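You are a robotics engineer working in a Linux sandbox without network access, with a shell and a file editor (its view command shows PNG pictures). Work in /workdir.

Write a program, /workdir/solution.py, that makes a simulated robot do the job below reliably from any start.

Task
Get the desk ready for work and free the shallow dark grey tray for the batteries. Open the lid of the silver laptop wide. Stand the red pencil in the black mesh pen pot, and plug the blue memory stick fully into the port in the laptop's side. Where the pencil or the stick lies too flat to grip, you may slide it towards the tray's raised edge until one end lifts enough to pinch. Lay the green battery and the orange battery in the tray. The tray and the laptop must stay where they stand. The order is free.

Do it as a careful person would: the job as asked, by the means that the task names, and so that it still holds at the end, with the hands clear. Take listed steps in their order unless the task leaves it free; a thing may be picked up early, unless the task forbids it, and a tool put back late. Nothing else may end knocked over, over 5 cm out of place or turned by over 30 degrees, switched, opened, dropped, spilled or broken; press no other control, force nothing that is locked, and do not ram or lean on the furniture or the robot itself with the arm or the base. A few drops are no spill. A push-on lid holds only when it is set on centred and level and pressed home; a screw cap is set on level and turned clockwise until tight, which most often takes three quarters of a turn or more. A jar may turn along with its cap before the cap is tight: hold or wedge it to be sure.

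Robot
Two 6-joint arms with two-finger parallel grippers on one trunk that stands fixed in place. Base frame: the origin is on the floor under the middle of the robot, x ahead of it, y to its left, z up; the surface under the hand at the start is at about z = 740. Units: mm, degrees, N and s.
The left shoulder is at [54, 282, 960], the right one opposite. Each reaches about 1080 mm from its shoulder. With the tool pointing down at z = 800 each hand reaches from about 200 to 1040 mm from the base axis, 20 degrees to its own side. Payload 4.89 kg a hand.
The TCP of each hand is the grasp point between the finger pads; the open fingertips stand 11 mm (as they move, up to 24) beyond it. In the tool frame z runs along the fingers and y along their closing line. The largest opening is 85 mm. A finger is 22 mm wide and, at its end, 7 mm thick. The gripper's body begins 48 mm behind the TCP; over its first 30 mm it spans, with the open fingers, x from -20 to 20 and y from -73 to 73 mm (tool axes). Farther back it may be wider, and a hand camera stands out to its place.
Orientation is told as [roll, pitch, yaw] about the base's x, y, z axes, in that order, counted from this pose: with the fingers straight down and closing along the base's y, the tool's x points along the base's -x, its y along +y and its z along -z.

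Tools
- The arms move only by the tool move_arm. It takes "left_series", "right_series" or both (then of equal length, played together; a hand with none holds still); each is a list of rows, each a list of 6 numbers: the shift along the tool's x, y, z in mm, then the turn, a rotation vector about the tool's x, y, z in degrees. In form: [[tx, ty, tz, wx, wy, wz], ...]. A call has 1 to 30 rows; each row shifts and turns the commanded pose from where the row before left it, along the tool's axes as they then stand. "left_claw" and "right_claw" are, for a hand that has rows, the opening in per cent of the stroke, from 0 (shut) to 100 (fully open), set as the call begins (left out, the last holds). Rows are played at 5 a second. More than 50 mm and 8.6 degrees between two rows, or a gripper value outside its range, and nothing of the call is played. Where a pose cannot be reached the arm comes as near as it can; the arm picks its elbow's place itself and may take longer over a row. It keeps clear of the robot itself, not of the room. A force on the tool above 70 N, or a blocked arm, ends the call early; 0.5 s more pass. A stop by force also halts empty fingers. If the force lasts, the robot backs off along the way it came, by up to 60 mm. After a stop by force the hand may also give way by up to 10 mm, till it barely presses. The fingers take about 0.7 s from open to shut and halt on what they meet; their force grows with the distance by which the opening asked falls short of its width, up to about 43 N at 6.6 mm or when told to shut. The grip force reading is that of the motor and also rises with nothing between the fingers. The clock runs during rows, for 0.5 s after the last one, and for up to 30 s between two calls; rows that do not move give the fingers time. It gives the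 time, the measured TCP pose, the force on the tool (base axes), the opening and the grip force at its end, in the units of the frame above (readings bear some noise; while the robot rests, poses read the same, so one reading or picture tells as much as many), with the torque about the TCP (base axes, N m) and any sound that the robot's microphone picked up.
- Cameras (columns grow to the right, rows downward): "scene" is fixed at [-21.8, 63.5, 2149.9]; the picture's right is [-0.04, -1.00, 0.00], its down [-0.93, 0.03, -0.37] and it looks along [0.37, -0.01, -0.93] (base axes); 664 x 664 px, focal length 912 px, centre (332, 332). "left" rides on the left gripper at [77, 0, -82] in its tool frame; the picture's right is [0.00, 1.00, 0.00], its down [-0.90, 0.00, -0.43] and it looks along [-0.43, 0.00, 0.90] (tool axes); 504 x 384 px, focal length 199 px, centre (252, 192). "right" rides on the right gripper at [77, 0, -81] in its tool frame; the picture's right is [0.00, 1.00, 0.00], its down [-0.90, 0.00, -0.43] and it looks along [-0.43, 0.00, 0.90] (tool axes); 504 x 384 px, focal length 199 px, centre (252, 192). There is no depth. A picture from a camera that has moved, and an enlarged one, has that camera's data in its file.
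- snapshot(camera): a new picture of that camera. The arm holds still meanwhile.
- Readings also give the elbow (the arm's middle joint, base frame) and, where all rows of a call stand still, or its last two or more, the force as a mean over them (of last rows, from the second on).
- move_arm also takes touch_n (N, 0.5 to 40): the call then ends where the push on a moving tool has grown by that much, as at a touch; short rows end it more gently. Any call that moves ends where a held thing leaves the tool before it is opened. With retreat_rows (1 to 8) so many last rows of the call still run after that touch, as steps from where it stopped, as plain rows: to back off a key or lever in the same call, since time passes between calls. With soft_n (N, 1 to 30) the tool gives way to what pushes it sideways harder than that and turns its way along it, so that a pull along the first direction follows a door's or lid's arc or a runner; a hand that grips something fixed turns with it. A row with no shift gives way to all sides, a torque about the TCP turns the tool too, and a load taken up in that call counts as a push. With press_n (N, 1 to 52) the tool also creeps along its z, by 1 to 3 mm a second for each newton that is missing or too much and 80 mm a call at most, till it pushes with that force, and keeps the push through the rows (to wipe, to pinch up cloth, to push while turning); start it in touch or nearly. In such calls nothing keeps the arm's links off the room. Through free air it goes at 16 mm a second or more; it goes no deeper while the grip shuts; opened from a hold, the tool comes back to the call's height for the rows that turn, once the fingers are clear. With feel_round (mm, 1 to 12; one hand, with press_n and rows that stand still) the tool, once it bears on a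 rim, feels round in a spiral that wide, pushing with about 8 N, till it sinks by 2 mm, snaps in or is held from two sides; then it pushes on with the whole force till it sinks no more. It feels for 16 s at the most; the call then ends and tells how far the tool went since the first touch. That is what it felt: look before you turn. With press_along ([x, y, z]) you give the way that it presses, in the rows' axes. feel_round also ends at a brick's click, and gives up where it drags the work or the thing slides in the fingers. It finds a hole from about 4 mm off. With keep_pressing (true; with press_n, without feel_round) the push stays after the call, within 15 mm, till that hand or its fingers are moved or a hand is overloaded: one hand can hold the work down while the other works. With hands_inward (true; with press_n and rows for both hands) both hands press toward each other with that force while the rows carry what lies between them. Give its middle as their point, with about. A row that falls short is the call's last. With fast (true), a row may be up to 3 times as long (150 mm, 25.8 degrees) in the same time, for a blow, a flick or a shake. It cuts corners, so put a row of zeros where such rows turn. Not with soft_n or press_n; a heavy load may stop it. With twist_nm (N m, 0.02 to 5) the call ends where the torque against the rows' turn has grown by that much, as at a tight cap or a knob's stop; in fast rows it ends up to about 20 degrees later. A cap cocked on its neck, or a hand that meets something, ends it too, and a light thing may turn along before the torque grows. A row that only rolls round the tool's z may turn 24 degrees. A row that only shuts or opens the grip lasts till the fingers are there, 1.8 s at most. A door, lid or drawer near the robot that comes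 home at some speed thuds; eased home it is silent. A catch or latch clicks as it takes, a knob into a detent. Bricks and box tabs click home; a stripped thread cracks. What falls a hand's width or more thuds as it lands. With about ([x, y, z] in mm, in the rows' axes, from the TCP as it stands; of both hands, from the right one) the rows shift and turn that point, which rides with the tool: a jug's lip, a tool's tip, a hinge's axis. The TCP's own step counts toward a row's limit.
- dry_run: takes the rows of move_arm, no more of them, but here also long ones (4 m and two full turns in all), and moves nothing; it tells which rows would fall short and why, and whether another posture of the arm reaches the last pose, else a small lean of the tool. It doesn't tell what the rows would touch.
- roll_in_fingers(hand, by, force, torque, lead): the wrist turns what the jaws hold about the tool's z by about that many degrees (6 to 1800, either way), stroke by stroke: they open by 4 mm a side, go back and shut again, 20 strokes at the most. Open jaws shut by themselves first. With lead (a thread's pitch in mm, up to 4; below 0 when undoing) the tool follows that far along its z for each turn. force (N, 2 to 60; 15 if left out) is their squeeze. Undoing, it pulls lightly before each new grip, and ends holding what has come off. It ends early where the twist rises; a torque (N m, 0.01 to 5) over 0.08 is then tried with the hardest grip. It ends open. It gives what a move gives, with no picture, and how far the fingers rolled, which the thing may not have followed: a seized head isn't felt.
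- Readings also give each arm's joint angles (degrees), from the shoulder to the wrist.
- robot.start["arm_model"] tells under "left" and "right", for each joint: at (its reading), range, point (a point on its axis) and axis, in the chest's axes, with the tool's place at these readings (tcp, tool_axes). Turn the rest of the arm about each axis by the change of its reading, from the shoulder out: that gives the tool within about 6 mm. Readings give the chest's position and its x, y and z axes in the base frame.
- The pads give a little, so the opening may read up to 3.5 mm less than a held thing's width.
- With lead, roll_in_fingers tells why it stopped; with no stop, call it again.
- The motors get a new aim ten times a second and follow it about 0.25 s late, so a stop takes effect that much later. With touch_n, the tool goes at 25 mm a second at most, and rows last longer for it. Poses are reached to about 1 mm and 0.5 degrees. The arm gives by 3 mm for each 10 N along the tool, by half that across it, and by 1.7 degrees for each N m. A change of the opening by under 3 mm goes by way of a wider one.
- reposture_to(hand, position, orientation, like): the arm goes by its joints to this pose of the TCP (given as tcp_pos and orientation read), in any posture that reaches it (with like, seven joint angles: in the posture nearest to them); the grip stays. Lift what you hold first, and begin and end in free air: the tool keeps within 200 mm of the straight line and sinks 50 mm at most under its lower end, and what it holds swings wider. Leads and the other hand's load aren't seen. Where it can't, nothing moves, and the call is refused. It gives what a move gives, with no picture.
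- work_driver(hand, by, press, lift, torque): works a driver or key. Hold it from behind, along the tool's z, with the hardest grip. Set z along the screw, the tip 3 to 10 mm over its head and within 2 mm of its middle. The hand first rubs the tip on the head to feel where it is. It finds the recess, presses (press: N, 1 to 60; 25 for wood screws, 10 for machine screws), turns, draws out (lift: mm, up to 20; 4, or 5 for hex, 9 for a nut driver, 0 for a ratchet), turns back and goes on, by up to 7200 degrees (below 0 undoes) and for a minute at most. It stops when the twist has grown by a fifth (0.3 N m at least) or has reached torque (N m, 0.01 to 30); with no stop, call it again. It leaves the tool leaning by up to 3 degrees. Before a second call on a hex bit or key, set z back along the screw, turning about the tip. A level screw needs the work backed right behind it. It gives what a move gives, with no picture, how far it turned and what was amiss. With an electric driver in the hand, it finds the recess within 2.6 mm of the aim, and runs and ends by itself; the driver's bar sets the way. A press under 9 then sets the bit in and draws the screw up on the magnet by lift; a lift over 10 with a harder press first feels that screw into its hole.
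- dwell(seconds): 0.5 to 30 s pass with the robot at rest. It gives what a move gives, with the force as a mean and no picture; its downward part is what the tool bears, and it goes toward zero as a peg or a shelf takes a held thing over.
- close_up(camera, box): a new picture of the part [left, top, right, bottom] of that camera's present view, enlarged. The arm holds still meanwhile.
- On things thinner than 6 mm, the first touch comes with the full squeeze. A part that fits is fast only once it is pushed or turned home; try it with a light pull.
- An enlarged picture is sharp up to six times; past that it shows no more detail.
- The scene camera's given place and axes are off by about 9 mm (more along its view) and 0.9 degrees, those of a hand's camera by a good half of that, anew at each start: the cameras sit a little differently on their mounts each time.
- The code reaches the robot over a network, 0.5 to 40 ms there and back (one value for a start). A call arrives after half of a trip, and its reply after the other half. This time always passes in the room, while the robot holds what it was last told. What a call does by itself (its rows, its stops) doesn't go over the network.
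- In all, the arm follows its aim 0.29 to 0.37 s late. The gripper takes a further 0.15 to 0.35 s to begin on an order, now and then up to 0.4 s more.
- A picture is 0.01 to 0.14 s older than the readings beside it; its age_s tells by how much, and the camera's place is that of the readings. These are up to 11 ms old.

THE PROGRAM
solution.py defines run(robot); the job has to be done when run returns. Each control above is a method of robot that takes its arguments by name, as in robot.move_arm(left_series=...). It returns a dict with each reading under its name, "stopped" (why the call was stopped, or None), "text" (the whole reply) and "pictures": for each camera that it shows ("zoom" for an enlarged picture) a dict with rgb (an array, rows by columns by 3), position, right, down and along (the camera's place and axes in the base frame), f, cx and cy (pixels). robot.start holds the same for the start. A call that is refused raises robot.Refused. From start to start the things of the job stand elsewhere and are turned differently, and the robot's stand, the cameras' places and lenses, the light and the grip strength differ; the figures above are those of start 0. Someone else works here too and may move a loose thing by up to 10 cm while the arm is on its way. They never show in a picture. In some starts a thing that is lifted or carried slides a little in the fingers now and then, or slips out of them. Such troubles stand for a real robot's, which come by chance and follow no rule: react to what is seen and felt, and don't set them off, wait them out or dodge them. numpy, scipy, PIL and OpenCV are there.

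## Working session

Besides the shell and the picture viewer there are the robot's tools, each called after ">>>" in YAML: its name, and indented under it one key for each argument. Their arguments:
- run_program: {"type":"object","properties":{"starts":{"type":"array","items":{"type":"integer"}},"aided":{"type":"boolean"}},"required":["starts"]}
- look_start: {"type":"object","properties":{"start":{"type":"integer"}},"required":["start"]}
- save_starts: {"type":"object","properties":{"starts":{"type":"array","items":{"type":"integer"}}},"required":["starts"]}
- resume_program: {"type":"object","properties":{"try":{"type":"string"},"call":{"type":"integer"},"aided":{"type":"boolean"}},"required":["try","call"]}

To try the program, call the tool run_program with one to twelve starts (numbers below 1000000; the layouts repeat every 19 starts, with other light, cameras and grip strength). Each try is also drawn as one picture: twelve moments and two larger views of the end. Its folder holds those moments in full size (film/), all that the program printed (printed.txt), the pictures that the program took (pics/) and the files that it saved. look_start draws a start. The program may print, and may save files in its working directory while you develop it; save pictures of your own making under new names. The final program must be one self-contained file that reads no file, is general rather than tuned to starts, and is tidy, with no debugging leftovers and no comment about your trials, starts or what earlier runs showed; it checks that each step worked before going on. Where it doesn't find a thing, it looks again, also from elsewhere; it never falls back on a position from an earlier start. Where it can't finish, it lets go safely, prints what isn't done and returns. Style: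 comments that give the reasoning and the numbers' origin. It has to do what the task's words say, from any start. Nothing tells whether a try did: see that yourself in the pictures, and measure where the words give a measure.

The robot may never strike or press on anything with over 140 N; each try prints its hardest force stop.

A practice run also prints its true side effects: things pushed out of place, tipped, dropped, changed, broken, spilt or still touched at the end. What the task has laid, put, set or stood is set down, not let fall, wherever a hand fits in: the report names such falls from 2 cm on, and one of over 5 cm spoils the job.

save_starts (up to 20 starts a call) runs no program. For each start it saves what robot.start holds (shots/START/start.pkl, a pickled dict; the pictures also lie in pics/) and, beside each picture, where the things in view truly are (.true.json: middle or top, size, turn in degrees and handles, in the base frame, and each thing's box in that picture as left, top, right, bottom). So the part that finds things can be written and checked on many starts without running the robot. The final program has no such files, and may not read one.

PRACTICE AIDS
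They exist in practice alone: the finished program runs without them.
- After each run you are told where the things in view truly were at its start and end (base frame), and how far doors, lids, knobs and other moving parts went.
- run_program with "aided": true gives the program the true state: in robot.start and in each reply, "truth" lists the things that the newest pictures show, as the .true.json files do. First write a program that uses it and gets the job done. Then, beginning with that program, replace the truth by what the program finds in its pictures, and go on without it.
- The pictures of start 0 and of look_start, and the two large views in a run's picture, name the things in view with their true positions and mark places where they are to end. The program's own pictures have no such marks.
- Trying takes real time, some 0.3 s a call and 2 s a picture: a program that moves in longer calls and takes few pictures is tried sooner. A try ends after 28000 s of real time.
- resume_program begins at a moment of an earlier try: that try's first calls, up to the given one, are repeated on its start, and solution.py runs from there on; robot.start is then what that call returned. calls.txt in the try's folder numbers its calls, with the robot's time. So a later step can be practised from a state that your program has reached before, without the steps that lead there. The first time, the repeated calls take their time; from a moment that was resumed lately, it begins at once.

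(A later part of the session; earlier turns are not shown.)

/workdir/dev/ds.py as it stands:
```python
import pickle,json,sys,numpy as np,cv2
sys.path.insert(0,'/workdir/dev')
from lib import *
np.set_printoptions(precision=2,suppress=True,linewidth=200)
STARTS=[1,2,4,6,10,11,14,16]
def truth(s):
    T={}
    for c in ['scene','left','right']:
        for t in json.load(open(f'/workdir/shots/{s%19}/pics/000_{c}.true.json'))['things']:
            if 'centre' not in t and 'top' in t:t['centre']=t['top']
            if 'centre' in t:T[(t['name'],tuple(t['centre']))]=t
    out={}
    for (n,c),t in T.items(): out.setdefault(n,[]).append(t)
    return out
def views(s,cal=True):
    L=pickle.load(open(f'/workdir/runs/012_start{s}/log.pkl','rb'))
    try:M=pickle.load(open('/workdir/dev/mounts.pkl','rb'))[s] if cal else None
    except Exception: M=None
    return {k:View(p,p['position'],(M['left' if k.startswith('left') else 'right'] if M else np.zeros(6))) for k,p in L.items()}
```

```bash
cd /workdir/dev; cat p3_bars.py p4_outlines.py
```

```text
# ----------------------------------------------------------- finding things

def search(score, guesses, spread, rounds=10):
    """The best of the guesses, improved by trying ever closer about the best few."""
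    random = np.random.default_rng(0)
    for shrink in 0.7 ** np.arange(rounds):
        best = guesses[np.argsort(-score(guesses))[:30]]
        tries = np.repeat(best, 15, axis=0)
        guesses = np.vstack([best, tries + shrink * spread * random.normal(size=tries.shape)])
    found = guesses[np.argsort(-score(guesses))[:10]]
    found = found[(np.abs(found - found[0]) <= spread).all(1)].mean(0)
    return found, float(score(found[None])[0])


def lattice(*ticks):
    """All combinations of the given values, one to a row."""
    return np.stack(np.meshgrid(*ticks, indexing="ij"), -1).reshape(-1, len(ticks))


def placed(points, guesses):
    """Flat points (rows of x, y) as they lie for each guess of x, y and yaw."""
    yaw = np.radians(guesses[:, 2:3])
    x, y = points[..., 0], points[..., 1]
    return np.stack([guesses[:, :1] + x * np.cos(yaw) - y * np.sin(yaw),
                     guesses[:, 1:2] + x * np.sin(yaw) + y * np.cos(yaw)], -1)


def ramp(values, low, high):
    return np.clip((values - low) / (high - low), 0, 1)


def surroundings(values, step):
    """The median over about 60 mm, more than any of the small things covers."""
    coarse = cv2.resize(values, None, fx=step / 4, fy=step / 4, interpolation=cv2.INTER_AREA)
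    return cv2.resize(median_filter(coarse, 15, mode="nearest"), values.shape[::-1])


# The four small things are bars, painted over one stretch and bare metal over
# the next. Stretches count from the bar's middle towards the metal end. All
# sizes in this file were measured in the hand cameras' pictures.
Kind = namedtuple("Kind", "name colour length width height paint metal")
GREEN = Kind("green battery", "green", 50.0, 14.0, 14.0, (-25.0, 17.5), (18.0, 24.0))
ORANGE = Kind("orange battery", "orange", 50.0, 14.0, 14.0, (-25.0, 17.5), (18.0, 24.0))
PENCIL = Kind("pencil", "red", 172.0, 7.5, 7.5, (-73.0, 62.0), (63.0, 76.0))
STICK = Kind("memory stick", "blue", 42.0, 17.0, 7.0, (-21.0, 11.0), (12.0, 20.0))
BARS = (GREEN, ORANGE, PENCIL, STICK)
PLUG = 6.5        # how far the stick's plug stands out of its metal end


def paint_map(logs, colour, step):
    """How surely each place has this colour, from 0 to 1.

    Ratios of the channels don't change with shade or exposure. As logarithms
    of red and blue over green, wood is (0.4, -0.5), the green paint
    (-0.6, -0.55), the blue (-0.55, 0.3), the red (0.9, -0.2) and the orange
    (0.6, -0.9). Orange is so near to wood that it is judged by how much
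    warmer it is than the wood round it.
    """
    red, blue = logs[..., 0] - logs[..., 1], logs[..., 2] - logs[..., 1]
    if colour == "green":
        return ramp(np.minimum(-red, -blue), 0.05, 0.35)
    if colour == "blue":
        return ramp(np.minimum(blue - red, 3 * blue + 0.3), 0.25, 0.65)
    if colour == "red":
        return ramp(np.minimum(red + blue, red - 0.2), 0.1, 0.45)
    warm = warmth(logs)
    usual = np.median(warm[warm > 0.4]) if (warm > 0.4).mean() > 0.2 else 0.7
    wood = surroundings(np.where(warm > 0.4, warm, usual), step)
    return ramp(warm - wood, 0.08, 0.3) * ramp(red, 0.05, 0.2) * ramp(-blue, 0.4, 0.55)


def fit_bar(view, kind, frame, reach, any_way=False):
    """The bar that lies in the frame's x-y plane within reach of its origin.

    It points roughly along the frame's x, unless any way is allowed; that
    needs both ends in view, or the bar may be taken the wrong way round.
    Gives the bar's pose and a score: 1 where the paint fills the template and
    ends at its edge, about 0 where there is no such bar. Lettering and glare
    hide paint, so bright spots inside count for part.
    """
    step = 0.5 if np.max(reach) < 40 else 1.0
    half = np.broadcast_to(reach, 2) + kind.length / 2 + 15
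    flat = level_grid((0, 0), half, step, 0.0) @ frame.R.T + frame.p
    logs = np.log(blur(view.sample(view.rgb, flat), 0.6) + 8)
    shown = view.shows(flat, beside_fingers=True).astype(np.float32)
    paint = paint_map(logs, kind.colour, step) * shown
    shine = ramp(logs[..., 2] - surroundings(logs[..., 2], step), 0.1, 0.5) * shown
    brush = cv2.getStructuringElement(cv2.MORPH_ELLIPSE, (int(10 / step) | 1,) * 2)
    filled = cv2.morphologyEx(paint, cv2.MORPH_CLOSE, brush)
    maps = np.dstack([blur(one, 1.0 / step) for one in
                      (filled, np.maximum(filled, 0.8 * shine), shine * (1 - paint), shown)])

    (tail, head), side = kind.paint, kind.width / 2
    stations, lanes = np.linspace(tail + 1, head - 1, 16), np.linspace(1 - side, side - 1, 5)
    inside = lattice(stations, lanes)
    beside = lattice(stations, [-side - 2, side + 2])
    ends = lattice([tail - 5, tail - 2, head + 2, head + 5], lanes[1:-1])
    caps = lattice([tail + 1, tail + 4, head - 1, head - 4], lanes[1:-1])
    metal = lattice(np.linspace(*kind.metal, 3), lanes[1:-1])

    def read(points, guesses, layer):
        cells = np.rint(np.clip(placed(points, guesses) + half, 0, 2 * half - step) / step)
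        return maps[cells[..., 1].astype(int), cells[..., 0].astype(int), layer]

    def score(guesses):
        seen = np.maximum(read(inside, guesses, 3).mean(1), 0.7)
        painted = read(inside, guesses, 0).reshape(-1, len(stations), len(lanes)).max(2).mean(1)
        body = read(inside, guesses, 1).mean(1) - read(beside, guesses, 0).mean(1)
        length = read(caps, guesses, 0).mean(1) - read(ends, guesses, 0).mean(1)
        shape = 0.6 * body / seen + 0.2 * length + 0.2 * read(metal, guesses, 2).mean(1)
        return shape * ramp(painted / seen, 0.1, 0.7)

    # Only patches of paint about as wide as the bar are worth trying.
    stride = int(3 / step)
    blobs = (blur(filled, side / step) - blur(filled, 3 * side / step))[::stride, ::stride]
    rows, columns = np.unravel_index(np.argsort(-blobs, None)[:400], blobs.shape)
    guesses = lattice(np.arange(len(rows)), np.arange(0, 360, 6) if any_way else np.arange(-24, 25, 6))
    spots = 3.0 * np.column_stack([columns, rows])[guesses[:, 0]] - half
    guesses = np.column_stack([spots, guesses[:, 1]])
    guesses[:, :2] = placed(np.array([[-(tail + head) / 2, 0.0]]), guesses)[:, 0]
    (x, y, yaw), quality = search(score, guesses, np.array([2.0, 2.0, 3.0]))
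    bar = Pose(frame.p + frame.R @ [x, y, 0.0], frame.R @ turn(UP, yaw))
    if kind.width == kind.height:
        # On a round bar the paint's ends show as arcs, on average pi/4 radii above the axis.
        along, _, above = (view.p - bar.p) @ bar.R
        bar = shifted(bar, bar.R[:, 0] * np.pi / 4 * side * along / above)
    return bar, quality


# The large things are known by their outlines. Sizes are along the thing's own
# x (for all of them roughly away from the robot), y and z.
TRAY, TRAY_WALL, TRAY_FLOOR = np.array([76.0, 136.0, 8.3]), 5.0, 4.0
POT_RADIUS, POT_HEIGHT, POT_FLOOR = 40.0, 98.0, 5.0
LAPTOP = np.array([248.0, 356.0, 11.5])
HINGE, LID_LENGTH, LID_THICKNESS = np.array([121.3, 0.0, 13.0]), 244.0, 5.0
FOOT_WIDTH = 265.0


def edge_points(corners, count=12):
    """Points along a chain of corners that runs anticlockwise, and the outward normals."""
    corners = np.array(corners, float)
    share = np.linspace(0.08, 0.92, count)[:, None]
    points = np.vstack([a + share * (b - a) for a, b in zip(corners, corners[1:])])
    along = np.repeat([unit(b - a) for a, b in zip(corners, corners[1:])], count, axis=0)
    return points, along[:, ::-1] * [1, -1]


def rectangle(size):
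    return np.array([[1, 1], [-1, 1], [-1, -1], [1, -1], [1, 1]]) * np.array(size[:2]) / 2


def lifted(flat, z):
    return np.concatenate([flat, np.broadcast_to(z, flat.shape[:-1])[..., None]], -1)


class Edges:
    """A view prepared for testing outlines against it."""

    def __init__(self, view):
        self.view = view
        logs = np.log(blur(view.rgb, 0.8) + 8)
        self.layers = np.dstack([warmth(logs), logs[..., 1]])

    def at(self, points):
        """Warmth and brightness at the points; not a number where they are out of view."""
        column, row = np.moveaxis(np.rint(self.view.pixels(points)).astype(int), -1, 0)
        shown = self.view.shows(points)
        values = self.layers[row * shown, column * shown]
        return np.where(shown[..., None], values, np.nan)

    def step(self, locate, outline, gap, on_wood=True, grey=True):
        """How much of an outline has grey within and wood, or just something else, without."""
        points, normals = outline
        total = 0.0
        for distance in (gap / 3, 2 * gap / 3, gap):
            inner, outer = (self.at(locate(points + side * distance * normals)) for side in (-1, 1))
            change = np.clip((outer - inner)[..., 0] / 0.4, -1, 1)
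            if not on_wood:
                change = np.maximum(change, ramp(np.abs(inner - outer)[..., 1], 0.05, 0.4))
            if grey:
                change *= ramp(inner[..., 0], 0.65, 0.4)
            total += np.nan_to_num(change, nan=0.1).mean(-1) / 3
        return total


def fit_flat(edges, outline, z, guesses, gap):
    """The place and yaw of a level outline; first with a wide tolerance, then closely."""
    for tolerance in (gap, 3.0):
        def score(tries):
            return edges.step(lambda flat: lifted(placed(flat, tries), z), outline, tolerance)
        found, quality = search(score, guesses, tolerance * np.array([0.5, 0.5, 0.3]))
        guesses = found[None]
    return Pose(np.array([*found[:2], DESK]), turn(UP, found[2])), quality


def fit_tray(view, centre, reach):
    """Its walls lean outward, so the outline is that of the rim."""
    guesses = lattice(*around(centre, reach, 12), np.arange(-90, 90, 15))
    return fit_flat(Edges(view), edge_points(rectangle(TRAY), 6), DESK + TRAY[2], guesses, 12.0)


def fit_foot(view, centre, reach):
    """The middle of the front edge of the monitor's foot; the screen hides the rest."""
    front = np.array([[40, 0.5], [0, 0.5], [0, -0.5], [40, -0.5]]) * [1, FOOT_WIDTH]
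    guesses = lattice(*around(centre, reach, 15), np.arange(-15, 16, 5))
    return fit_flat(Edges(view), edge_points(front, 8), DESK + 3, guesses, 15.0)


def fit_pot(view, centre, reach):
    """The pot shows as its dark floor and, well above that, its thin dark rim."""
    edges = Edges(view)
    ring = np.array([heading(angle)[:2] for angle in range(0, 360, 15)])

    def score(tries):
        floor = edges.step(lambda flat: lifted(flat + tries[:, None], DESK + POT_FLOOR),
                           (POT_RADIUS * ring, ring), 8.0, on_wood=False)
        light = [edges.at(lifted(radius * ring + tries[:, None], DESK + POT_HEIGHT - 2))[..., 1]
                 for radius in POT_RADIUS + np.array([-7, -2.5, -0.5, 4])]
        line = np.minimum(light[0], light[3]) - np.minimum(light[1], light[2])
        return (floor + np.nan_to_num(ramp(line, 0.0, 0.4), nan=0.1).mean(-1)) / 2

    found, quality = search(score, lattice(*around(centre, reach, 4)), np.array([2.0, 2.0]))
    return Pose(np.array([*found, DESK]), np.eye(3)), quality


def on_lid(flat, tries, lift):
    """Points of the lid, given as they lie when it is shut, for tries of x, y, yaw and angle."""
    angle, out = np.radians(tries[:, 3:4]), HINGE[0] - flat[:, 0]
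    x = HINGE[0] - out * np.cos(angle) + lift * np.sin(angle)
    z = DESK + HINGE[2] + out * np.sin(angle) + lift * np.cos(angle)
    return lifted(placed(np.stack(np.broadcast_arrays(x, flat[:, 1]), -1), tries), z)


def fit_laptop(view, guesses, lid_faces_up):
    """The laptop's pose and its lid's angle, by the outlines of lid and base.

    A low lid shows its back and covers most of the base; an open one shows the
    screen and leaves three sides of the base free.
    """
    edges = Edges(view)
    outline = edge_points(rectangle(LAPTOP)[:4])
    for gap in (24.0, 9.0, 3.0):
        def score(tries):
            lid = edges.step(lambda flat: on_lid(flat, tries, LID_THICKNESS),
                             edge_points(rectangle(LAPTOP)) if lid_faces_up else outline,
                             gap, on_wood=False, grey=lid_faces_up)
            base = edges.step(lambda flat: lifted(placed(flat, tries), DESK + LAPTOP[2] / 2),
                              outline, gap)
            both = 0.8 * lid + 0.2 * base if lid_faces_up else 0.5 * lid + 0.5 * base
            return both * (tries[:, 3] > 12)     # lower still, it would just trace the base
        found, quality = search(score, guesses, gap * np.array([0.5, 0.5, 0.2, 0.2]))
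        guesses = found[None]
    return Pose(np.array([*found[:2], DESK]), turn(UP, found[2])), found[3], quality


# The port is in the laptop's left side; in the laptop's own axes.
PORT, SLOT = np.array([39.6, 178.5, 6.2]), np.array([8.6, 3.0])


def fit_port(view, expected):
    """The port's middle: a slot darker than the wall on all four sides of it.

    It is sought on its own level, where the slanted view makes it 3 mm deep.
    """
    light = np.log(blur(view.rgb.mean(-1), 1.5) + 4)
    across = np.linspace(-1, 1, 7)
    half_x, half_y = SLOT / 2
    parts = [lattice(across * (half_x - 0.7), [-0.7, 0, 0.7])]
    for side in (-1, 1):
        parts += [lattice(side * (half_x + np.array([0.5, 1.0, 1.5])), [-0.5, 0, 0.5]),
                  lattice(across * (half_x - 1), side * (half_y + np.array([0.7, 1.4])))]

    def score(tries):
        slot, *walls = (view.sample(light, lifted(part + tries[:, None], 0.0) @ expected.R.T
                                    + expected.p).mean(-1) for part in parts)
        return (np.min(walls, 0) + np.mean(walls, 0)) / 2 - slot

    found, quality = search(score, lattice(*around((0, 0), 7, 0.5)), np.array([0.3, 0.3]))
    return expected.p + expected.R @ [*found, 0.0], quality


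def clutter(view, laptop, stick):
    """Flat points round the stick, left of the laptop, that are not bare wood."""
    grid = level_grid(stick.p, 50, 1.0, DESK + 3)
    warm = warmth(np.log(blur(view.sample(view.rgb, grid), 1.0) + 8))
    beside = ((grid - laptop.p) @ laptop.R)[..., 1] > LAPTOP[1] / 2 + 2
    # The stick itself, with its plug and 2 mm for the slant of the view.
    own = (np.abs((grid - stick.p) @ stick.R - [PLUG / 2, 0, 0])[..., :2]
           < [(STICK.length + PLUG) / 2 + 3, STICK.width / 2 + 2]).all(-1)
    return grid[beside & ~own & (warm < np.median(warm[beside]) - 0.3)][:, :2]


def pencil_in_pot(views, pot):
    """How much red shows along the best line that leans out of the pot.

    Two views must agree on it; in one alone, a pencil that lies behind the pot might pass.
    """
    reds = [paint_map(np.log(blur(view.rgb, 0.6) + 8), "red", 1.0) for view in views]
    painted = np.linspace(0.35, 0.85, 12)[:, None]

    def score(tries):
        inner = POT_RADIUS - 4
        foot, rim = (part / np.maximum(np.linalg.norm(part, axis=1, keepdims=True) / inner, 1)
                     for part in (tries[:, :2], tries[:, 2:]))
        foot, rim = lifted(foot, POT_FLOOR), lifted(rim, POT_HEIGHT)
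        axis = (rim - foot) / np.linalg.norm(rim - foot, axis=1, keepdims=True)
        points = pot.p + foot[:, None] + PENCIL.length * painted * axis[:, None]
        return np.sort([(view.sample(red, points) * view.shows(points)).mean(-1)
                        for view, red in zip(views, reds)], 0)[-2]

    ticks = np.linspace(-36, 36, 13)
    return search(score, lattice(ticks, ticks, ticks, ticks), np.full(4, 3.0), rounds=6)[1]
```

```bash
cd /workdir/dev; cat p5_scene.py; cat mv.py; cat rl.py
```

```text
# ------------------------------------------------------------ keeping clear

def compose(a, b):
    """The pose b, which is given in the frame a, in the frame that a is given in."""
    return Pose(a.p + a.R @ b.p, a.R @ b.R)


def inverse(pose):
    return Pose(-pose.R.T @ pose.p, pose.R.T)


def backed(pose, distance):
    """The tool's pose drawn back along the fingers."""
    return shifted(pose, -distance * pose.R[:, 2])


def hand_balls(opening):
    """Balls (x, y, z, radius) in the tool frame that cover the hand.

    The pads are exact, to fit between things; the rest has 4 mm to spare.
    """
    tip, gap = tip_reach(opening), opening / 2
    pad = lattice(np.linspace(-11, 11, 5), [gap, gap + 7], tip - np.array([0, 6, 13]), [0])
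    linkage = np.array([[11, gap + 7, tip - 18, 2], [13, gap + 32, tip - 46, 4],
                        [20, 68, -62, 4], [20, 68, -88, 4], [20, 10, -48, 4]])
    edge = np.vstack([np.linspace(a, b, 5) for a, b in zip(linkage, linkage[1:])])
    half = np.vstack([pad, edge, edge * [0, 1, 1, 1], edge * [-1, 1, 1, 1]])
    body = [[0, 0, z, 45] for z in (-112, -145, -180)]
    camera = [[83, 0, -95, 33], [50, 0, -112, 28]]
    return np.vstack([half, half * [1, -1, 1, 1], body, camera])


def bar_balls(kind, pose):
    """Balls along a bar's axis; the stick's reach as far as its plug."""
    radius = kind.width / 2
    ends = np.array([-1, 1]) * (kind.length / 2 - radius) + [0, PLUG * (kind is STICK)]
    axis = pose.p + np.linspace(*ends, int(kind.length / 6))[:, None] * pose.R[:, 0]
    return np.column_stack([axis, np.full(len(axis), radius)])


def box(frame, middle, size):
    """A function that gives the distance of points from a box in that frame."""
    def distance(points):
        out = np.abs((points - frame.p) @ frame.R - middle) - np.array(size) / 2
        return np.linalg.norm(np.maximum(out, 0), axis=-1) + np.minimum(out.max(-1), 0)
    return distance


class Scene:
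    """Where things were last seen, and how near the hand would come to them."""

    def __init__(self):
        self.tray = self.foot = self.pot = self.laptop = None
        self.lid = 0.0
        self.bars = {}             # Kind: Pose, for those that lie somewhere
        self.clutter = None        # a KDTree of what lies near the port
        self.pencil_stands = False

    def ground(self, point):
        """The level that a thing at this place lies on."""
        for frame, size, top in ((self.tray, TRAY, TRAY_FLOOR), (self.laptop, LAPTOP, LAPTOP[2])):
            if (np.abs((point - frame.p) @ frame.R)[:2] < size[:2] / 2).all():
                return DESK + top
        return DESK

    def on_laptop(self, point):
        return self.ground(point) > DESK + TRAY_FLOOR

    def on_desk(self, point, margin):
        """The bare desk reaches from 120 mm before the tray's middle to 200 mm behind it."""
        return margin - 120 < ((point - self.tray.p) @ self.foot.R)[0] < 200 - margin

    def lies_in_tray(self, kind):
        """Whether both ends are inside the walls, give or take the 2 mm that pictures err by."""
        if kind not in self.bars:
            return False
        bar = compose(inverse(self.tray), self.bars[kind])
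        reach = np.abs(bar.p[:2]) + kind.length / 2 * np.abs(bar.R[:2, 0])
        return bool((reach < TRAY[:2] / 2 - TRAY_WALL + 2).all())

    def pot_distance(self, points):
        """A pencil that stands in the pot makes it 70 mm higher and 35 mm wider all round."""
        out = points - self.pot.p
        across = np.hypot(out[..., 0], out[..., 1]) - POT_RADIUS - 35 * self.pencil_stands
        above = out[..., 2] - POT_HEIGHT - 70 * self.pencil_stands
        return (np.hypot(np.maximum(across, 0), np.maximum(above, 0))
                + np.minimum(np.maximum(across, above), 0))

    def monitor_distance(self, points):
        """The screen, 940 mm wide, hangs 105 mm above the desk. Its middle is 88 mm
        behind the foot's edge and its ends curve forward by 58 mm."""
        x, y, z = np.moveaxis((points - self.foot.p) @ self.foot.R, -1, 0)
        return np.max([88 - 58 * (y / 470) ** 2 - x, 105 - z, np.abs(y) - 480], 0)

    def clutter_distance(self, points):
        """It is taken as 10 mm high, and 1.5 mm wider than it looks."""
        return np.hypot(self.clutter.query(points[..., :2])[0],
                        np.maximum(points[..., 2] - DESK - 10, 0)) - 1.5

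    def solids(self, without=()):
        """Distance functions of all that is in the way; what a thing lies on is left out."""
        solids = [box(self.tray, [0, -700, 35], [900, 440, 70])]   # mouse and other gear
        for axis in (0, 1):
            size = np.where(np.arange(3) == axis, TRAY_WALL, TRAY)
            out = (TRAY - size) / 2
            solids += [box(self.tray, side * out + UP * TRAY[2] / 2, size) for side in (-1, 1)]
        solids += [box(pose, [0, 0, 0], [kind.length, kind.width, kind.height])
                   for kind, pose in self.bars.items() if kind not in without]
        if self.foot is not None:
            solids += [self.monitor_distance, box(self.foot, [110, 0, 3], [220, FOOT_WIDTH, 6])]
        if self.pot is not None:
            solids.append(self.pot_distance)
        if self.clutter is not None:
            solids.append(self.clutter_distance)
        if self.laptop is not None:
            hinge = compose(self.laptop, Pose(HINGE, turn([0, 1, 0], self.lid)))
            solids.append(box(hinge, [-LID_LENGTH / 2, 0, 2], [LID_LENGTH, LAPTOP[1], 10]))
            if "laptop" not in without:
                solids.append(box(self.laptop, UP * LAPTOP[2] / 2, LAPTOP))
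        return solids

    def clearance(self, arm, poses, balls, without=()):
        """The least gap between the arm at these poses and anything else."""
        points, radii = [], np.concatenate([balls[:, 3], np.full(6, 60.0)])
        for pose in poses:
            joints = arm.posture(pose).joints
            forearm = np.linspace(joints[2], joints[3], 4)
            points.append(np.vstack([pose.p + balls[:, :3] @ pose.R.T, joints[:2], forearm]))
        points = np.array(points)
        bulky = radii > 20
        gaps = [(solid(points) - radii).min() for solid in self.solids(without)]
        return min(*gaps, (points[:, bulky, 2] - radii[bulky] - DESK).min())


def rating(scene, arm, poses, balls, enough, without=()):
    """The clearance along the poses, less a toll where the arm nears its limits."""
    margin = min(arm.posture(pose).margin for pose in poses)
    if margin < 0:
        return -50.0 + margin
    return min(scene.clearance(arm, poses, balls, without), enough) - 6 * max(0.6 - margin, 0)


def route(scene, arm, goal, balls, without=()):
    """Poses that lead up, across and down to the goal, as low as is safe.

    Low is better because a thing may slip. Where the straight way across is
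    barred, it leads by the desk's front, clear of the lid and the monitor.
    """
    start = arm.aim
    enough = min(20.0, scene.clearance(arm, [start, goal], balls, without))
    needed = min(rating(scene, arm, [start, goal], balls, enough, without), enough - 2) - 1
    tried = []
    for level in DESK + np.array([60, 100, 160, 240, 340, 440]):
        up, down = (at_height(pose, max(level, pose.p[2])) for pose in (start, goal))
        across = arm.swing(up, down)
        middle = across[len(across) // 2]
        front = shifted(middle, [min(scene.tray.p[0] - 40 - middle.p[0], 0), 0, 0])
        for way in (across, arm.swing(up, front) + arm.swing(front, down)):
            poses = arm.swing(start, up) + way + arm.swing(down, goal)
            tried.append((rating(scene, arm, poses, balls, enough, without), poses))
            if tried[-1][0] >= needed:
                return poses
    best, poses = max(tried, key=lambda one: one[0])
    if best < min(needed, 0):
        raise Trouble(f"no free way for the {arm.side} arm")
    return poses


# ---------------------------------------------------- grips and set-downs

HOVER = 130.0     # from here the camera has a whole thing in view above the fingertips
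ENTRY = 125.0     # drawn out this far, the pencil's end is 20 mm above the pot
RELEASE, RETREAT = 30.0, 50.0     # the opening that frees the standing pencil, and the way back

# pose: the tool's, with the pads just off the ground; width: the thing's between the pads.
Grip = namedtuple("Grip", "pose width opening")


def grip_at(kind, bar, along, spin, tilt, spare):
    """A grip at a place along the bar, with the camera turned from its metal
    end by spin, and the hand tilted about the line on which it closes."""
    width = kind.length if spin % 180 else kind.width
    level = pointing(-UP, bar.R @ heading(spin))
    R = turn(level[:, 1], tilt) @ level
    # Tilted pads meet the thing near their lower corner, which is kept 1 mm up.
    rise = R[2, 0]
    tips = (bar.p + along * bar.R[:, 0] + 12 * rise * level[:, 0]
            + UP * (1.0 - kind.height / 2 + 11 * abs(rise)))
    return Grip(Pose(tips - tip_reach(width) * R[:, 2], R), width, width + 2 * spare)


def grip_choices(kind):
    """Ways to grip, as (along, spin, tilt, spare), each with how much it is disliked."""
    tilts = (0, -15, 15, -30, 30)
    if kind is STICK:
        # Behind the middle, so the plug can go in; with the camera behind, to see the port.
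        # Any other grip serves only to lay the stick where there is more room.
        return [((-6, spin, tilt, spare),
                 abs(tilt) / 10 + (6 - spare) / 2 + 6 * (spin == 0 or tilt != 0))
                for spin in (180, 0) for tilt in tilts for spare in (6, 4)]
    if kind is PENCIL:
        # Near one end and not pointing at it, for the hand to stay above the pot.
        # Any other grip serves only to lay the pencil where there is more room.
        def awkward(along, spin, tilt):
            return abs(along) < 40 or along * tilt * (-1 if spin else 1) > 0
        return [((along, spin, tilt, spare), abs(abs(along) - 54) / 15 + abs(tilt) / 8
                 + (7 - spare) / 2 + 5 * awkward(along, spin, tilt))
                for along in (0, -22, 22, -44, 44, -54, 54, -64, 64, -72, 72)
                for spin in (0, 180) for tilt in tilts for spare in (7, 4)]
    by_sides = [((along, spin, tilt, spare), abs(along) / 8 + abs(tilt) / 12 + (8 - spare) / 2)
                for along in (0, -9, 9, -18, 18) for spin in (0, 180)
                for tilt in tilts for spare in (8, 5)]
    by_ends = [((0, spin, tilt, 7), 3.5 + abs(tilt) / 8) for spin in (90, 270) for tilt in tilts]
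    return by_sides + by_ends


def best_of(options, rate):
    """The option that rates best once its dislike is taken off; rate(option) <= 0."""
    best, value, rated = None, -np.inf, -np.inf
    for option, dislike in sorted(options, key=lambda one: one[1]):
        if -dislike <= value:
            break
        this = rate(option)
        if this - dislike > value:
            best, value, rated = option, this - dislike, this
    return best, rated


def choose_grip(scene, arm, kind):
    """The most comfortable grip that leaves room round the hand on the way down."""
    bar, enough = scene.bars[kind], 8.0
    without = [kind] + ["laptop"] * scene.on_laptop(bar.p)
    options = [(grip_at(kind, bar, *way), dislike) for way, dislike in grip_choices(kind)]
    # Of equal grips, the one that needs the least turning from where the hand is.
    options = [(grip, dislike + (3 - np.trace(arm.aim.R.T @ grip.pose.R)) / 8)
               for grip, dislike in options]

    def rate(grip):
        poses = [backed(grip.pose, distance) for distance in (0, 12, 30, 60, 95, HOVER)]
        return 2 * (rating(scene, arm, poses, hand_balls(grip.opening), enough, without) - enough)

    grip, rated = best_of(options, rate)
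    if rated / 2 + enough < 0:
        raise NoRoom(f"no room to grip the {kind.name}")
    return grip


def choose_bed(scene, arm, kind, held, opening, beds, enough):
    """Of the beds, given as (bar's pose, dislike), the tool's pose for the best one."""
    balls = np.vstack([hand_balls(opening), bar_balls(kind, held)])
    options = [(compose(bed, inverse(held)), dislike) for bed, dislike in beds]
    options = [(pose, dislike + (3 - np.trace(arm.aim.R.T @ pose.R)) / 8)
               for pose, dislike in options]

    def rate(pose):
        poses = [backed(pose, distance) for distance in (0, 15, 40, 80)]
        return 2 * (rating(scene, arm, poses, balls, enough) - enough)

    pose, rated = best_of(options, rate)
    if rated / 2 + enough < 0:
        raise Trouble(f"no room to lay the {kind.name} down")
    return pose


def tray_beds(scene, kind):
    """Places in the tray; those off its middle are liked, to leave room for one more."""
    level = TRAY_FLOOR + kind.height / 2
    return [(compose(scene.tray, Pose(np.array([x, y, level]), turn(UP, yaw))),
             (56 - abs(x) - abs(y)) / 12)
            for x, y, yaw in lattice(*around((0, 0), (16, 40), 8), [0, 90, 180, 270])]


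def desk_beds(scene, kind, near):
    """Places on the bare desk; the nearer the better."""
    beds = []
    for x, y, yaw in lattice(*around(near, 120, 30), np.arange(0, 360, 45)):
        point = np.array([x, y, DESK + kind.height / 2])
        if scene.on_desk(point, kind.length / 2 + 20) and scene.ground(point) == DESK:
            beds.append((Pose(point, turn(UP, yaw)), np.linalg.norm(point - near) / 30))
    return beds


def choose_slide(scene):
    """The shift that brings the hemmed-in stick to where it has most room, past nothing."""
    balls, solids = bar_balls(STICK, scene.bars[STICK]), scene.solids([STICK])

    def room(shift):
        way = balls[:, :3] + np.linspace(0, 1, 8)[:, None, None] * shift
        gaps = np.min([solid(way) for solid in solids], (0, 2)) - STICK.width / 2
        free = gaps.min() > min(gaps[0], 0) - 1 and scene.on_desk(way[-1, 0], 40)
        return gaps[-1] if free else -np.inf

    shift = max((length * heading(angle) for length in (15, 25, 35)
                 for angle in range(0, 360, 15)), key=room)
    if room(shift) < 5:
        raise Trouble("the stick can be neither gripped nor slid free")
    return shift


def choose_stand(scene, arm, held):
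    """The tool's pose with the pencil on the pot's floor, and the way out along the pencil.

    The longer end goes down. Leaning the pencil away from the hand keeps the
    wrist high; floor and rim are then passed equally far from the middle.
    """
    enough = 12.0
    top_end = -np.copysign(1, held.p @ held.R[:, 0])        # +1: the metal end is uppermost
    options = []
    for azimuth, lean in lattice(np.arange(-180, 180, 10), [15, 20, 25]):
        away, slope = heading(azimuth), np.radians(lean)
        out = np.cos(slope) * UP + np.sin(slope) * away
        foot = scene.pot.p + POT_FLOOR * UP - away * np.tan(slope) * (POT_HEIGHT - POT_FLOOR) / 2
        pencil = Pose(foot + out * PENCIL.length / 2, pointing(np.cos(slope) * -away
                      + np.sin(slope) * UP, top_end * out))
        pose = compose(pencil, inverse(held))
        options.append(((pose, out), abs(lean - 20) / 3 + abs(azimuth - 20) / 90))

    def rate(option):
        pose, out = option
        poses = [shifted(pose, out * distance) for distance in (0, 40, 80, ENTRY)]
        poses.append(backed(pose, RETREAT))
        return rating(scene, arm, poses, hand_balls(RELEASE), enough) - enough

    option, rated = best_of(options, rate)
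    if rated + enough < 4:
        raise Trouble("held like this, the pencil does not reach the pot's floor")
    return option
from rl import *
L,view=loadrun(sys.argv[1]);t0,t1=float(sys.argv[2]),float(sys.argv[3])
for m in L['moves']:
    if t0<=m['t']<=t1:
        e=Rotation.from_matrix(m['R']@np.diag([-1.,1,-1])).as_euler('xyz',True)
        print(m['t'],m['side'][0],m['p'].round(1),e.round(0),'w',m['w'],'F',m['F'].round(1),'.'.join(m['who'][-3:]),'STOP' if m['stop'] else '',*m['heard'])
from ds import *
import glob
def loadrun(name):
    d='/workdir/runs/'+name;L=pickle.load(open(d+'/log.pkl','rb'))
    def view(i):
        m=L['views'][i];rgb=cv2.imdecode(np.frombuffer(m['png'],'u1'),1)
        R=m['given'][1];v=View(dict(rgb=rgb,f=m['f'],cx=m['c'][0]+.5,cy=m['c'][1]+.5,right=R[:,0],down=R[:,1],along=R[:,2]),m['given'][0],np.zeros(6));v.p,v.R=m['p'],m['R'];return v
    return L,view
def show(ims,cols,out='/workdir/pics/a.png',labels=None):
    h=max(i.shape[0] for i in ims);w=max(i.shape[1] for i in ims);M=np.zeros((h*((len(ims)+cols-1)//cols),w*cols,3),'u1')
    for k,i in enumerate(ims):
        i=np.ascontiguousarray(i.clip(0,255).astype('u1'))
        if labels:cv2.putText(i,str(labels[k]),(4,14),0,.45,(255,255,0),1)
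        M[k//cols*h:k//cols*h+i.shape[0],k%cols*w:k%cols*w+i.shape[1]]=i
    cv2.imwrite(out,M[...,::-1])
def brief(e):
    r=e['res'];f=e['f']
    if f=='fit_bar':return f"{e['args'][0][0][:6]} {r[0][0].round(1)} {bearing(r[0][1][:,0]):.0f} q{r[1]:.2f}"
    if f in('fit_tray','fit_pot','fit_foot'):return f"{f[4:]} {r[0][0][:2].round(1)} {bearing(r[0][1][:,0]):.1f} q{r[1]:.2f}"
    if f=='fit_laptop':return f"laptop {r[0][0][:2].round(1)} {bearing(r[0][1][:,0]):.1f} lid{r[1]:.1f} q{r[2]:.2f}"
    if f=="clutter":return f"clutter {len(r)}"
    return f"{f} {r}"
if __name__=='__main__':
    L,view=loadrun(sys.argv[1]);last=None
    for e in L['log']:
        if 'calibrate' in e['who'] and e['f']=='fit_tray':continue
        if e['views']!=last:print(f"\n[{e['views'][0]}] t{e['t']:.0f} {e['who'][-2]}.{e['who'][-1]}:",end='')
        last=e['views'];print(' ',brief(e),end=';')
    print()
    if len(sys.argv)>2:
        ids=[int(a) for a in sys.argv[3:]];show([view(i).rgb for i in ids],int(sys.argv[2]),labels=ids)
```

```bash
cd /workdir/dev; cat ../runs/017_start12/printed.txt | head -60; python mv.py 017_start12 60 150; python rl.py 017_start12 | head -20
```

```text
Trying to open the laptop's lid: no free way for the right arm.
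   149.6 left ['travel', 'go'] None ['heard: thud, click, thud']
   152.1 left ['travel', 'go'] None ['heard: thud']
   157.0 left ['settle', 'go'] stopped in row 3 (left hand): the force on the tool passed its limit at 76 N (the readings are from after the stop); the commanded pose is now the measured one []
Trying to plug in the memory stick: the left arm was stopped: stopped in row 3 (left hand): the force on the tool passed its limit at 76 N (the readings are from after the stop); the commanded pose is now the measured one.
   233.0 left ['settle', 'go'] stopped in row 3 (left hand): the force on the tool passed its limit at 77 N (the readings are from after the stop); the commanded pose is now the measured one []
Trying to plug in the memory stick: the left arm was stopped: stopped in row 3 (left hand): the force on the tool passed its limit at 77 N (the readings are from after the stop); the commanded pose is now the measured one.
   depth -1.2998881262200719
   port [ 5.  -3.9  0. ] bias -0.4 slid [-4. -0.  0.] c 0.37
   493.1 left ['settle', 'go'] stopped in row 2 (left hand): the force on the tool passed its limit at 80 N (the readings are from after the stop); the commanded pose is now the measured one []
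Trying to plug in the memory stick: the left arm was stopped: stopped in row 2 (left hand): the force on the tool passed its limit at 80 N (the readings are from after the stop); the commanded pose is now the measured one.
   568.5 left ['settle', 'go'] stopped in row 3 (left hand): the force on the tool passed its limit at 74 N (the readings are from after the stop); the commanded pose is now the measured one []
Trying to plug in the memory stick: the left arm was stopped: stopped in row 3 (left hand): the force on the tool passed its limit at 74 N (the readings are from after the stop); the commanded pose is now the measured one.
   645.1 left ['settle', 'go'] stopped in row 3 (left hand): the force on the tool passed its limit at 73 N (the readings are from after the stop); the commanded pose is now the measured one []
Trying to plug in the memory stick: the left arm was stopped: stopped in row 3 (left hand): the force on the tool passed its limit at 73 N (the readings are from after the stop); the commanded pose is now the measured one.
   717.7 left ['settle', 'go'] stopped in row 3 (left hand): the force on the tool passed its limit at 78 N (the readings are from after the stop); the commanded pose is now the measured one []
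Trying to plug in the memory stick: the left arm was stopped: stopped in row 3 (left hand): the force on the tool passed its limit at 78 N (the readings are from after the stop); the commanded pose is now the measured one.
Not done: plug in the memory stick.
time 741.4
61.0 r [458.7  79.5 898.3] [-0.  0. -0.] w 85.5 F [-1.1 -0.1  0.4] look_from.travel.go 
63.4 r [ 461.8 -181.4  899.3] [0. 0. 0.] w 85.5 F [0.9 0.8 0.5] look_from.travel.go 
68.1 r [338.5 -40.4 899.3] [-0.  0. 90.] w 85.5 F [-0.6 -0.6  0.2] look_from.travel.go 
70.3 r [539.5 -40.7 899.7] [ 0.  0. 90.] w 85.5 F [-0.9 -0.1  0.6] look_from.travel.go 
76.2 r [539.6 -60.5 899.6] [  0.   0. -90.] w 85.5 F [-0.1 -0.6  0.5] look_from.travel.go 
78.4 r [339.1 -60.6 900.1] [ -0.   0. -90.] w 85.5 F [ 0.  -0.3  0.7] look_from.travel.go 
91.2 r [ 460.1 -120.8 1221.4] [ 0. -0. -0.] w 85.5 F [-0.5  0.   0.3] look_from.travel.go 
97.2 r [324.3 230.9 852.1] [ -0. -55.  44.] w 0.1 F [ 0.1 -0.7 -0.4] open_lid.travel.go 
100.2 r [372.4 234.6 835.6] [ -1. -55.  44.] w 0.1 F [0.  0.3 1. ] run.attempt.open_lid STOP
101.5 r [301.9 229.6 836. ] [ -0. -55.  44.] w 0.1 F [ 0.8  0.  -0.9] attempt.open_lid.go 
106.7 r [ 462.3 -119.5 1217.9] [0. 0. 0.] w 85.0 F [-0.5 -0.4 -0.4] look_from.travel.go 
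118.7 r [ 405.1 -463.5 1225.9] [40.  0.  0.] w 85.0 F [ 1.  -0.2  0.1] park.travel.go 
126.3 l [441.6 -76.5 899.5] [-0.  0. 91.] w 29.0 F [ 0.1 -0.8 -0.6] pick.travel.go 
132.5 l [439.5 -75.  798.9] [-0.  0. 91.] w 29.0 F [0.3 0.2 0. ] plug_in.pick.go 
133.8 l [439.9 -76.1 774.7] [-0.  0. 91.] w 29.0 F [ 0.6 -1.2  0.4] pick.feel.go 
136.4 l [439.9 -76.2 767.5] [-0.  0. 91.] w 29.0 F [-0.4 -0.1  0. ] plug_in.pick.feel STOP
137.7 l [439.8 -77.6 768.4] [-0.  0. 91.] w 29.0 F [ 0.6 -0.3 -0.7] pick.settle.go 
139.0 l [440.5 -76.6 769.3] [-0.  0. 91.] w 29.0 F [-0.5  1.   0.1] pick.settle.go 
141.3 l [440.5 -76.6 769.3] [-0.  0. 91.] w 16.8 F [-0.2  0.1  0. ] plug_in.pick.grip 
142.8 l [440.6 -76.7 795. ] [-0.  0. 91.] w 16.8 F [-0.2 -0.1  0.1] plug_in.pick.go 
149.6 l [491.7 445.2 800.6] [ -0.   0. -59.] w 16.8 F [ 0.3 -0.9 -0.4] push_home.travel.go  heard: thud, click, thud

[0] t5 attempt.get_bearings:  tray [439.3 -51.3] -0.1 q0.92;
[1] t34 get_bearings.calibrate:  mount_error [ 3.12 -2.5  -7.65  0.01  0.71  0.52];  mount_error [ 3.32 -0.86 -8.05  0.15  0.62  0.71];  mount_error [ 2.28 -0.96 -7.89  0.13  0.83  0.64];
[8] t48 get_bearings.find_laptop:  laptop [478.6 306.1] 4.2 lid24.6 q0.58;
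[9] t78 get_bearings.calibrate:  mount_error [-0.99  2.96 -3.54 -0.04  0.2  -0.34];  mount_error [-0.85  3.34 -3.25 -0.02  0.2  -0.41];  mount_error [-1.    3.28 -3.21 -0.03  0.23 -0.41];
[16] t91 get_bearings.note_tray:  tray [441.  -49.8] 0.3 q0.95;  foot [667.2 -81.5] 0.2 q0.45;
[17] t107 survey.note_pot:  pot [ 580.8 -129.6] 0.0 q0.74;  green  [ 494.  -333.7  747. ] 176 q0.84;  orange [ 325.9 -166.2  747. ] -17 q0.62;  pencil [491.5  37.9 743.8] -41 q0.86;  memory [441.3 -71.1 743.5] 91 q0.85;
[18] t126 look_closely.note_tray:  tray [440.2 -50.1] 0.2 q0.87;  green  [ 298.9 -226.5  747. ] 0 q0.00;  orange [ 326.8 -167.2  747. ] -10 q0.51;  pencil [491.6  39.  743.8] -41 q0.54;  memory [440.2 -69.5 743.5] 90 q0.91;  memory [440.2 -69.5 743.5] 91 q0.90;
[19] t132 pick.locate:  memory [440.3 -69.  743.5] 90 q0.81;
[20] t165 lay.note_held:  memory [559.8  68.5 767.7] -90 q0.83;
[21] t184 survey.note_pot:  pot [ 580.1 -127.6] 0.0 q0.72;  green  [ 494.2 -333.6  747. ] 176 q0.83;  orange [ 327.1 -166.2  747. ] -17 q0.63;  pencil [491.9  38.1 743.8] -41 q0.85;  memory [562.4  75.5 743.5] -92 q0.87;
[22] t203 look_closely.note_tray:  tray [463.4 -29.3] -41.4 q0.16;  green  [420.5 -69.8 747. ] 0 q0.00;  orange [526.8  13.8 747. ] -55 q0.30;  pencil [490.8  37.2 743.8] -41 q0.81;  memory [560.7  73.8 743.5] -91 q0.90;  memory [560.7  73.6 743.5] -91 q0.91;
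[23] t209 pick.locate:  memory [560.6  72.9 743.5] -90 q0.91;
[24] t242 lay.note_held:  memory [560.2  69.3 766.7] -90 q0.83;
[25] t260 survey.note_pot:  pot [ 580.9 -128.9] 0.0 q0.74;  green  [ 493.2 -333.6  747. ] 175 q0.83;  orange [ 327.1 -166.8  747. ] -18 q0.61;  pencil [491.5  37.8 743.8] -41 q0.84;  memory [561.8  74.3 743.5] -93 q0.87;
[26] t271 look_closely.note_tray:  tray [416.3 -74.5] -90.0 q0.10;  orange [ 606.7 -254.5  747. ] 0 q0.00;  pencil [ 523.6 -383.5  743.8] -65 q0.00;  memory [ 355.5 -478.5  743.5] 0 q0.00;  green  [ 492.8 -333.   747. ] 174 q0.76;  green  [ 492.8 -333.   747. ] 174 q0.77;
[27] t277 pick.locate:  green  [ 493.1 -332.6  747. ] 174 q0.77;
[28] t294 lay.note_held:  green  [440.1 -81.7 776.9] 180 q0.73;
[29] t309 survey.note_pot:  pot [ 580.7 -129.8] 0.0 q0.72;  green  [441.9 -82.  747. ] -178 q0.67;  orange [ 326.1 -166.6  747. ] -17 q0.62;  pencil [491.5  38.1 743.8] -41 q0.85;  memory [562.4  74.2 743.5] -92 q0.87;
[30] t318 survey.note_pot:  pot [ 580.6 -129.8] 0.0 q0.73;  green  [441.9 -82.  747. ] -178 q0.70;  orange [ 326.  -166.9  747. ] -13 q0.61;  pencil [491.4  38.1 743.8] -41 q0.85;  memory [562.3  74.1 743.5] -92 q0.87;
```

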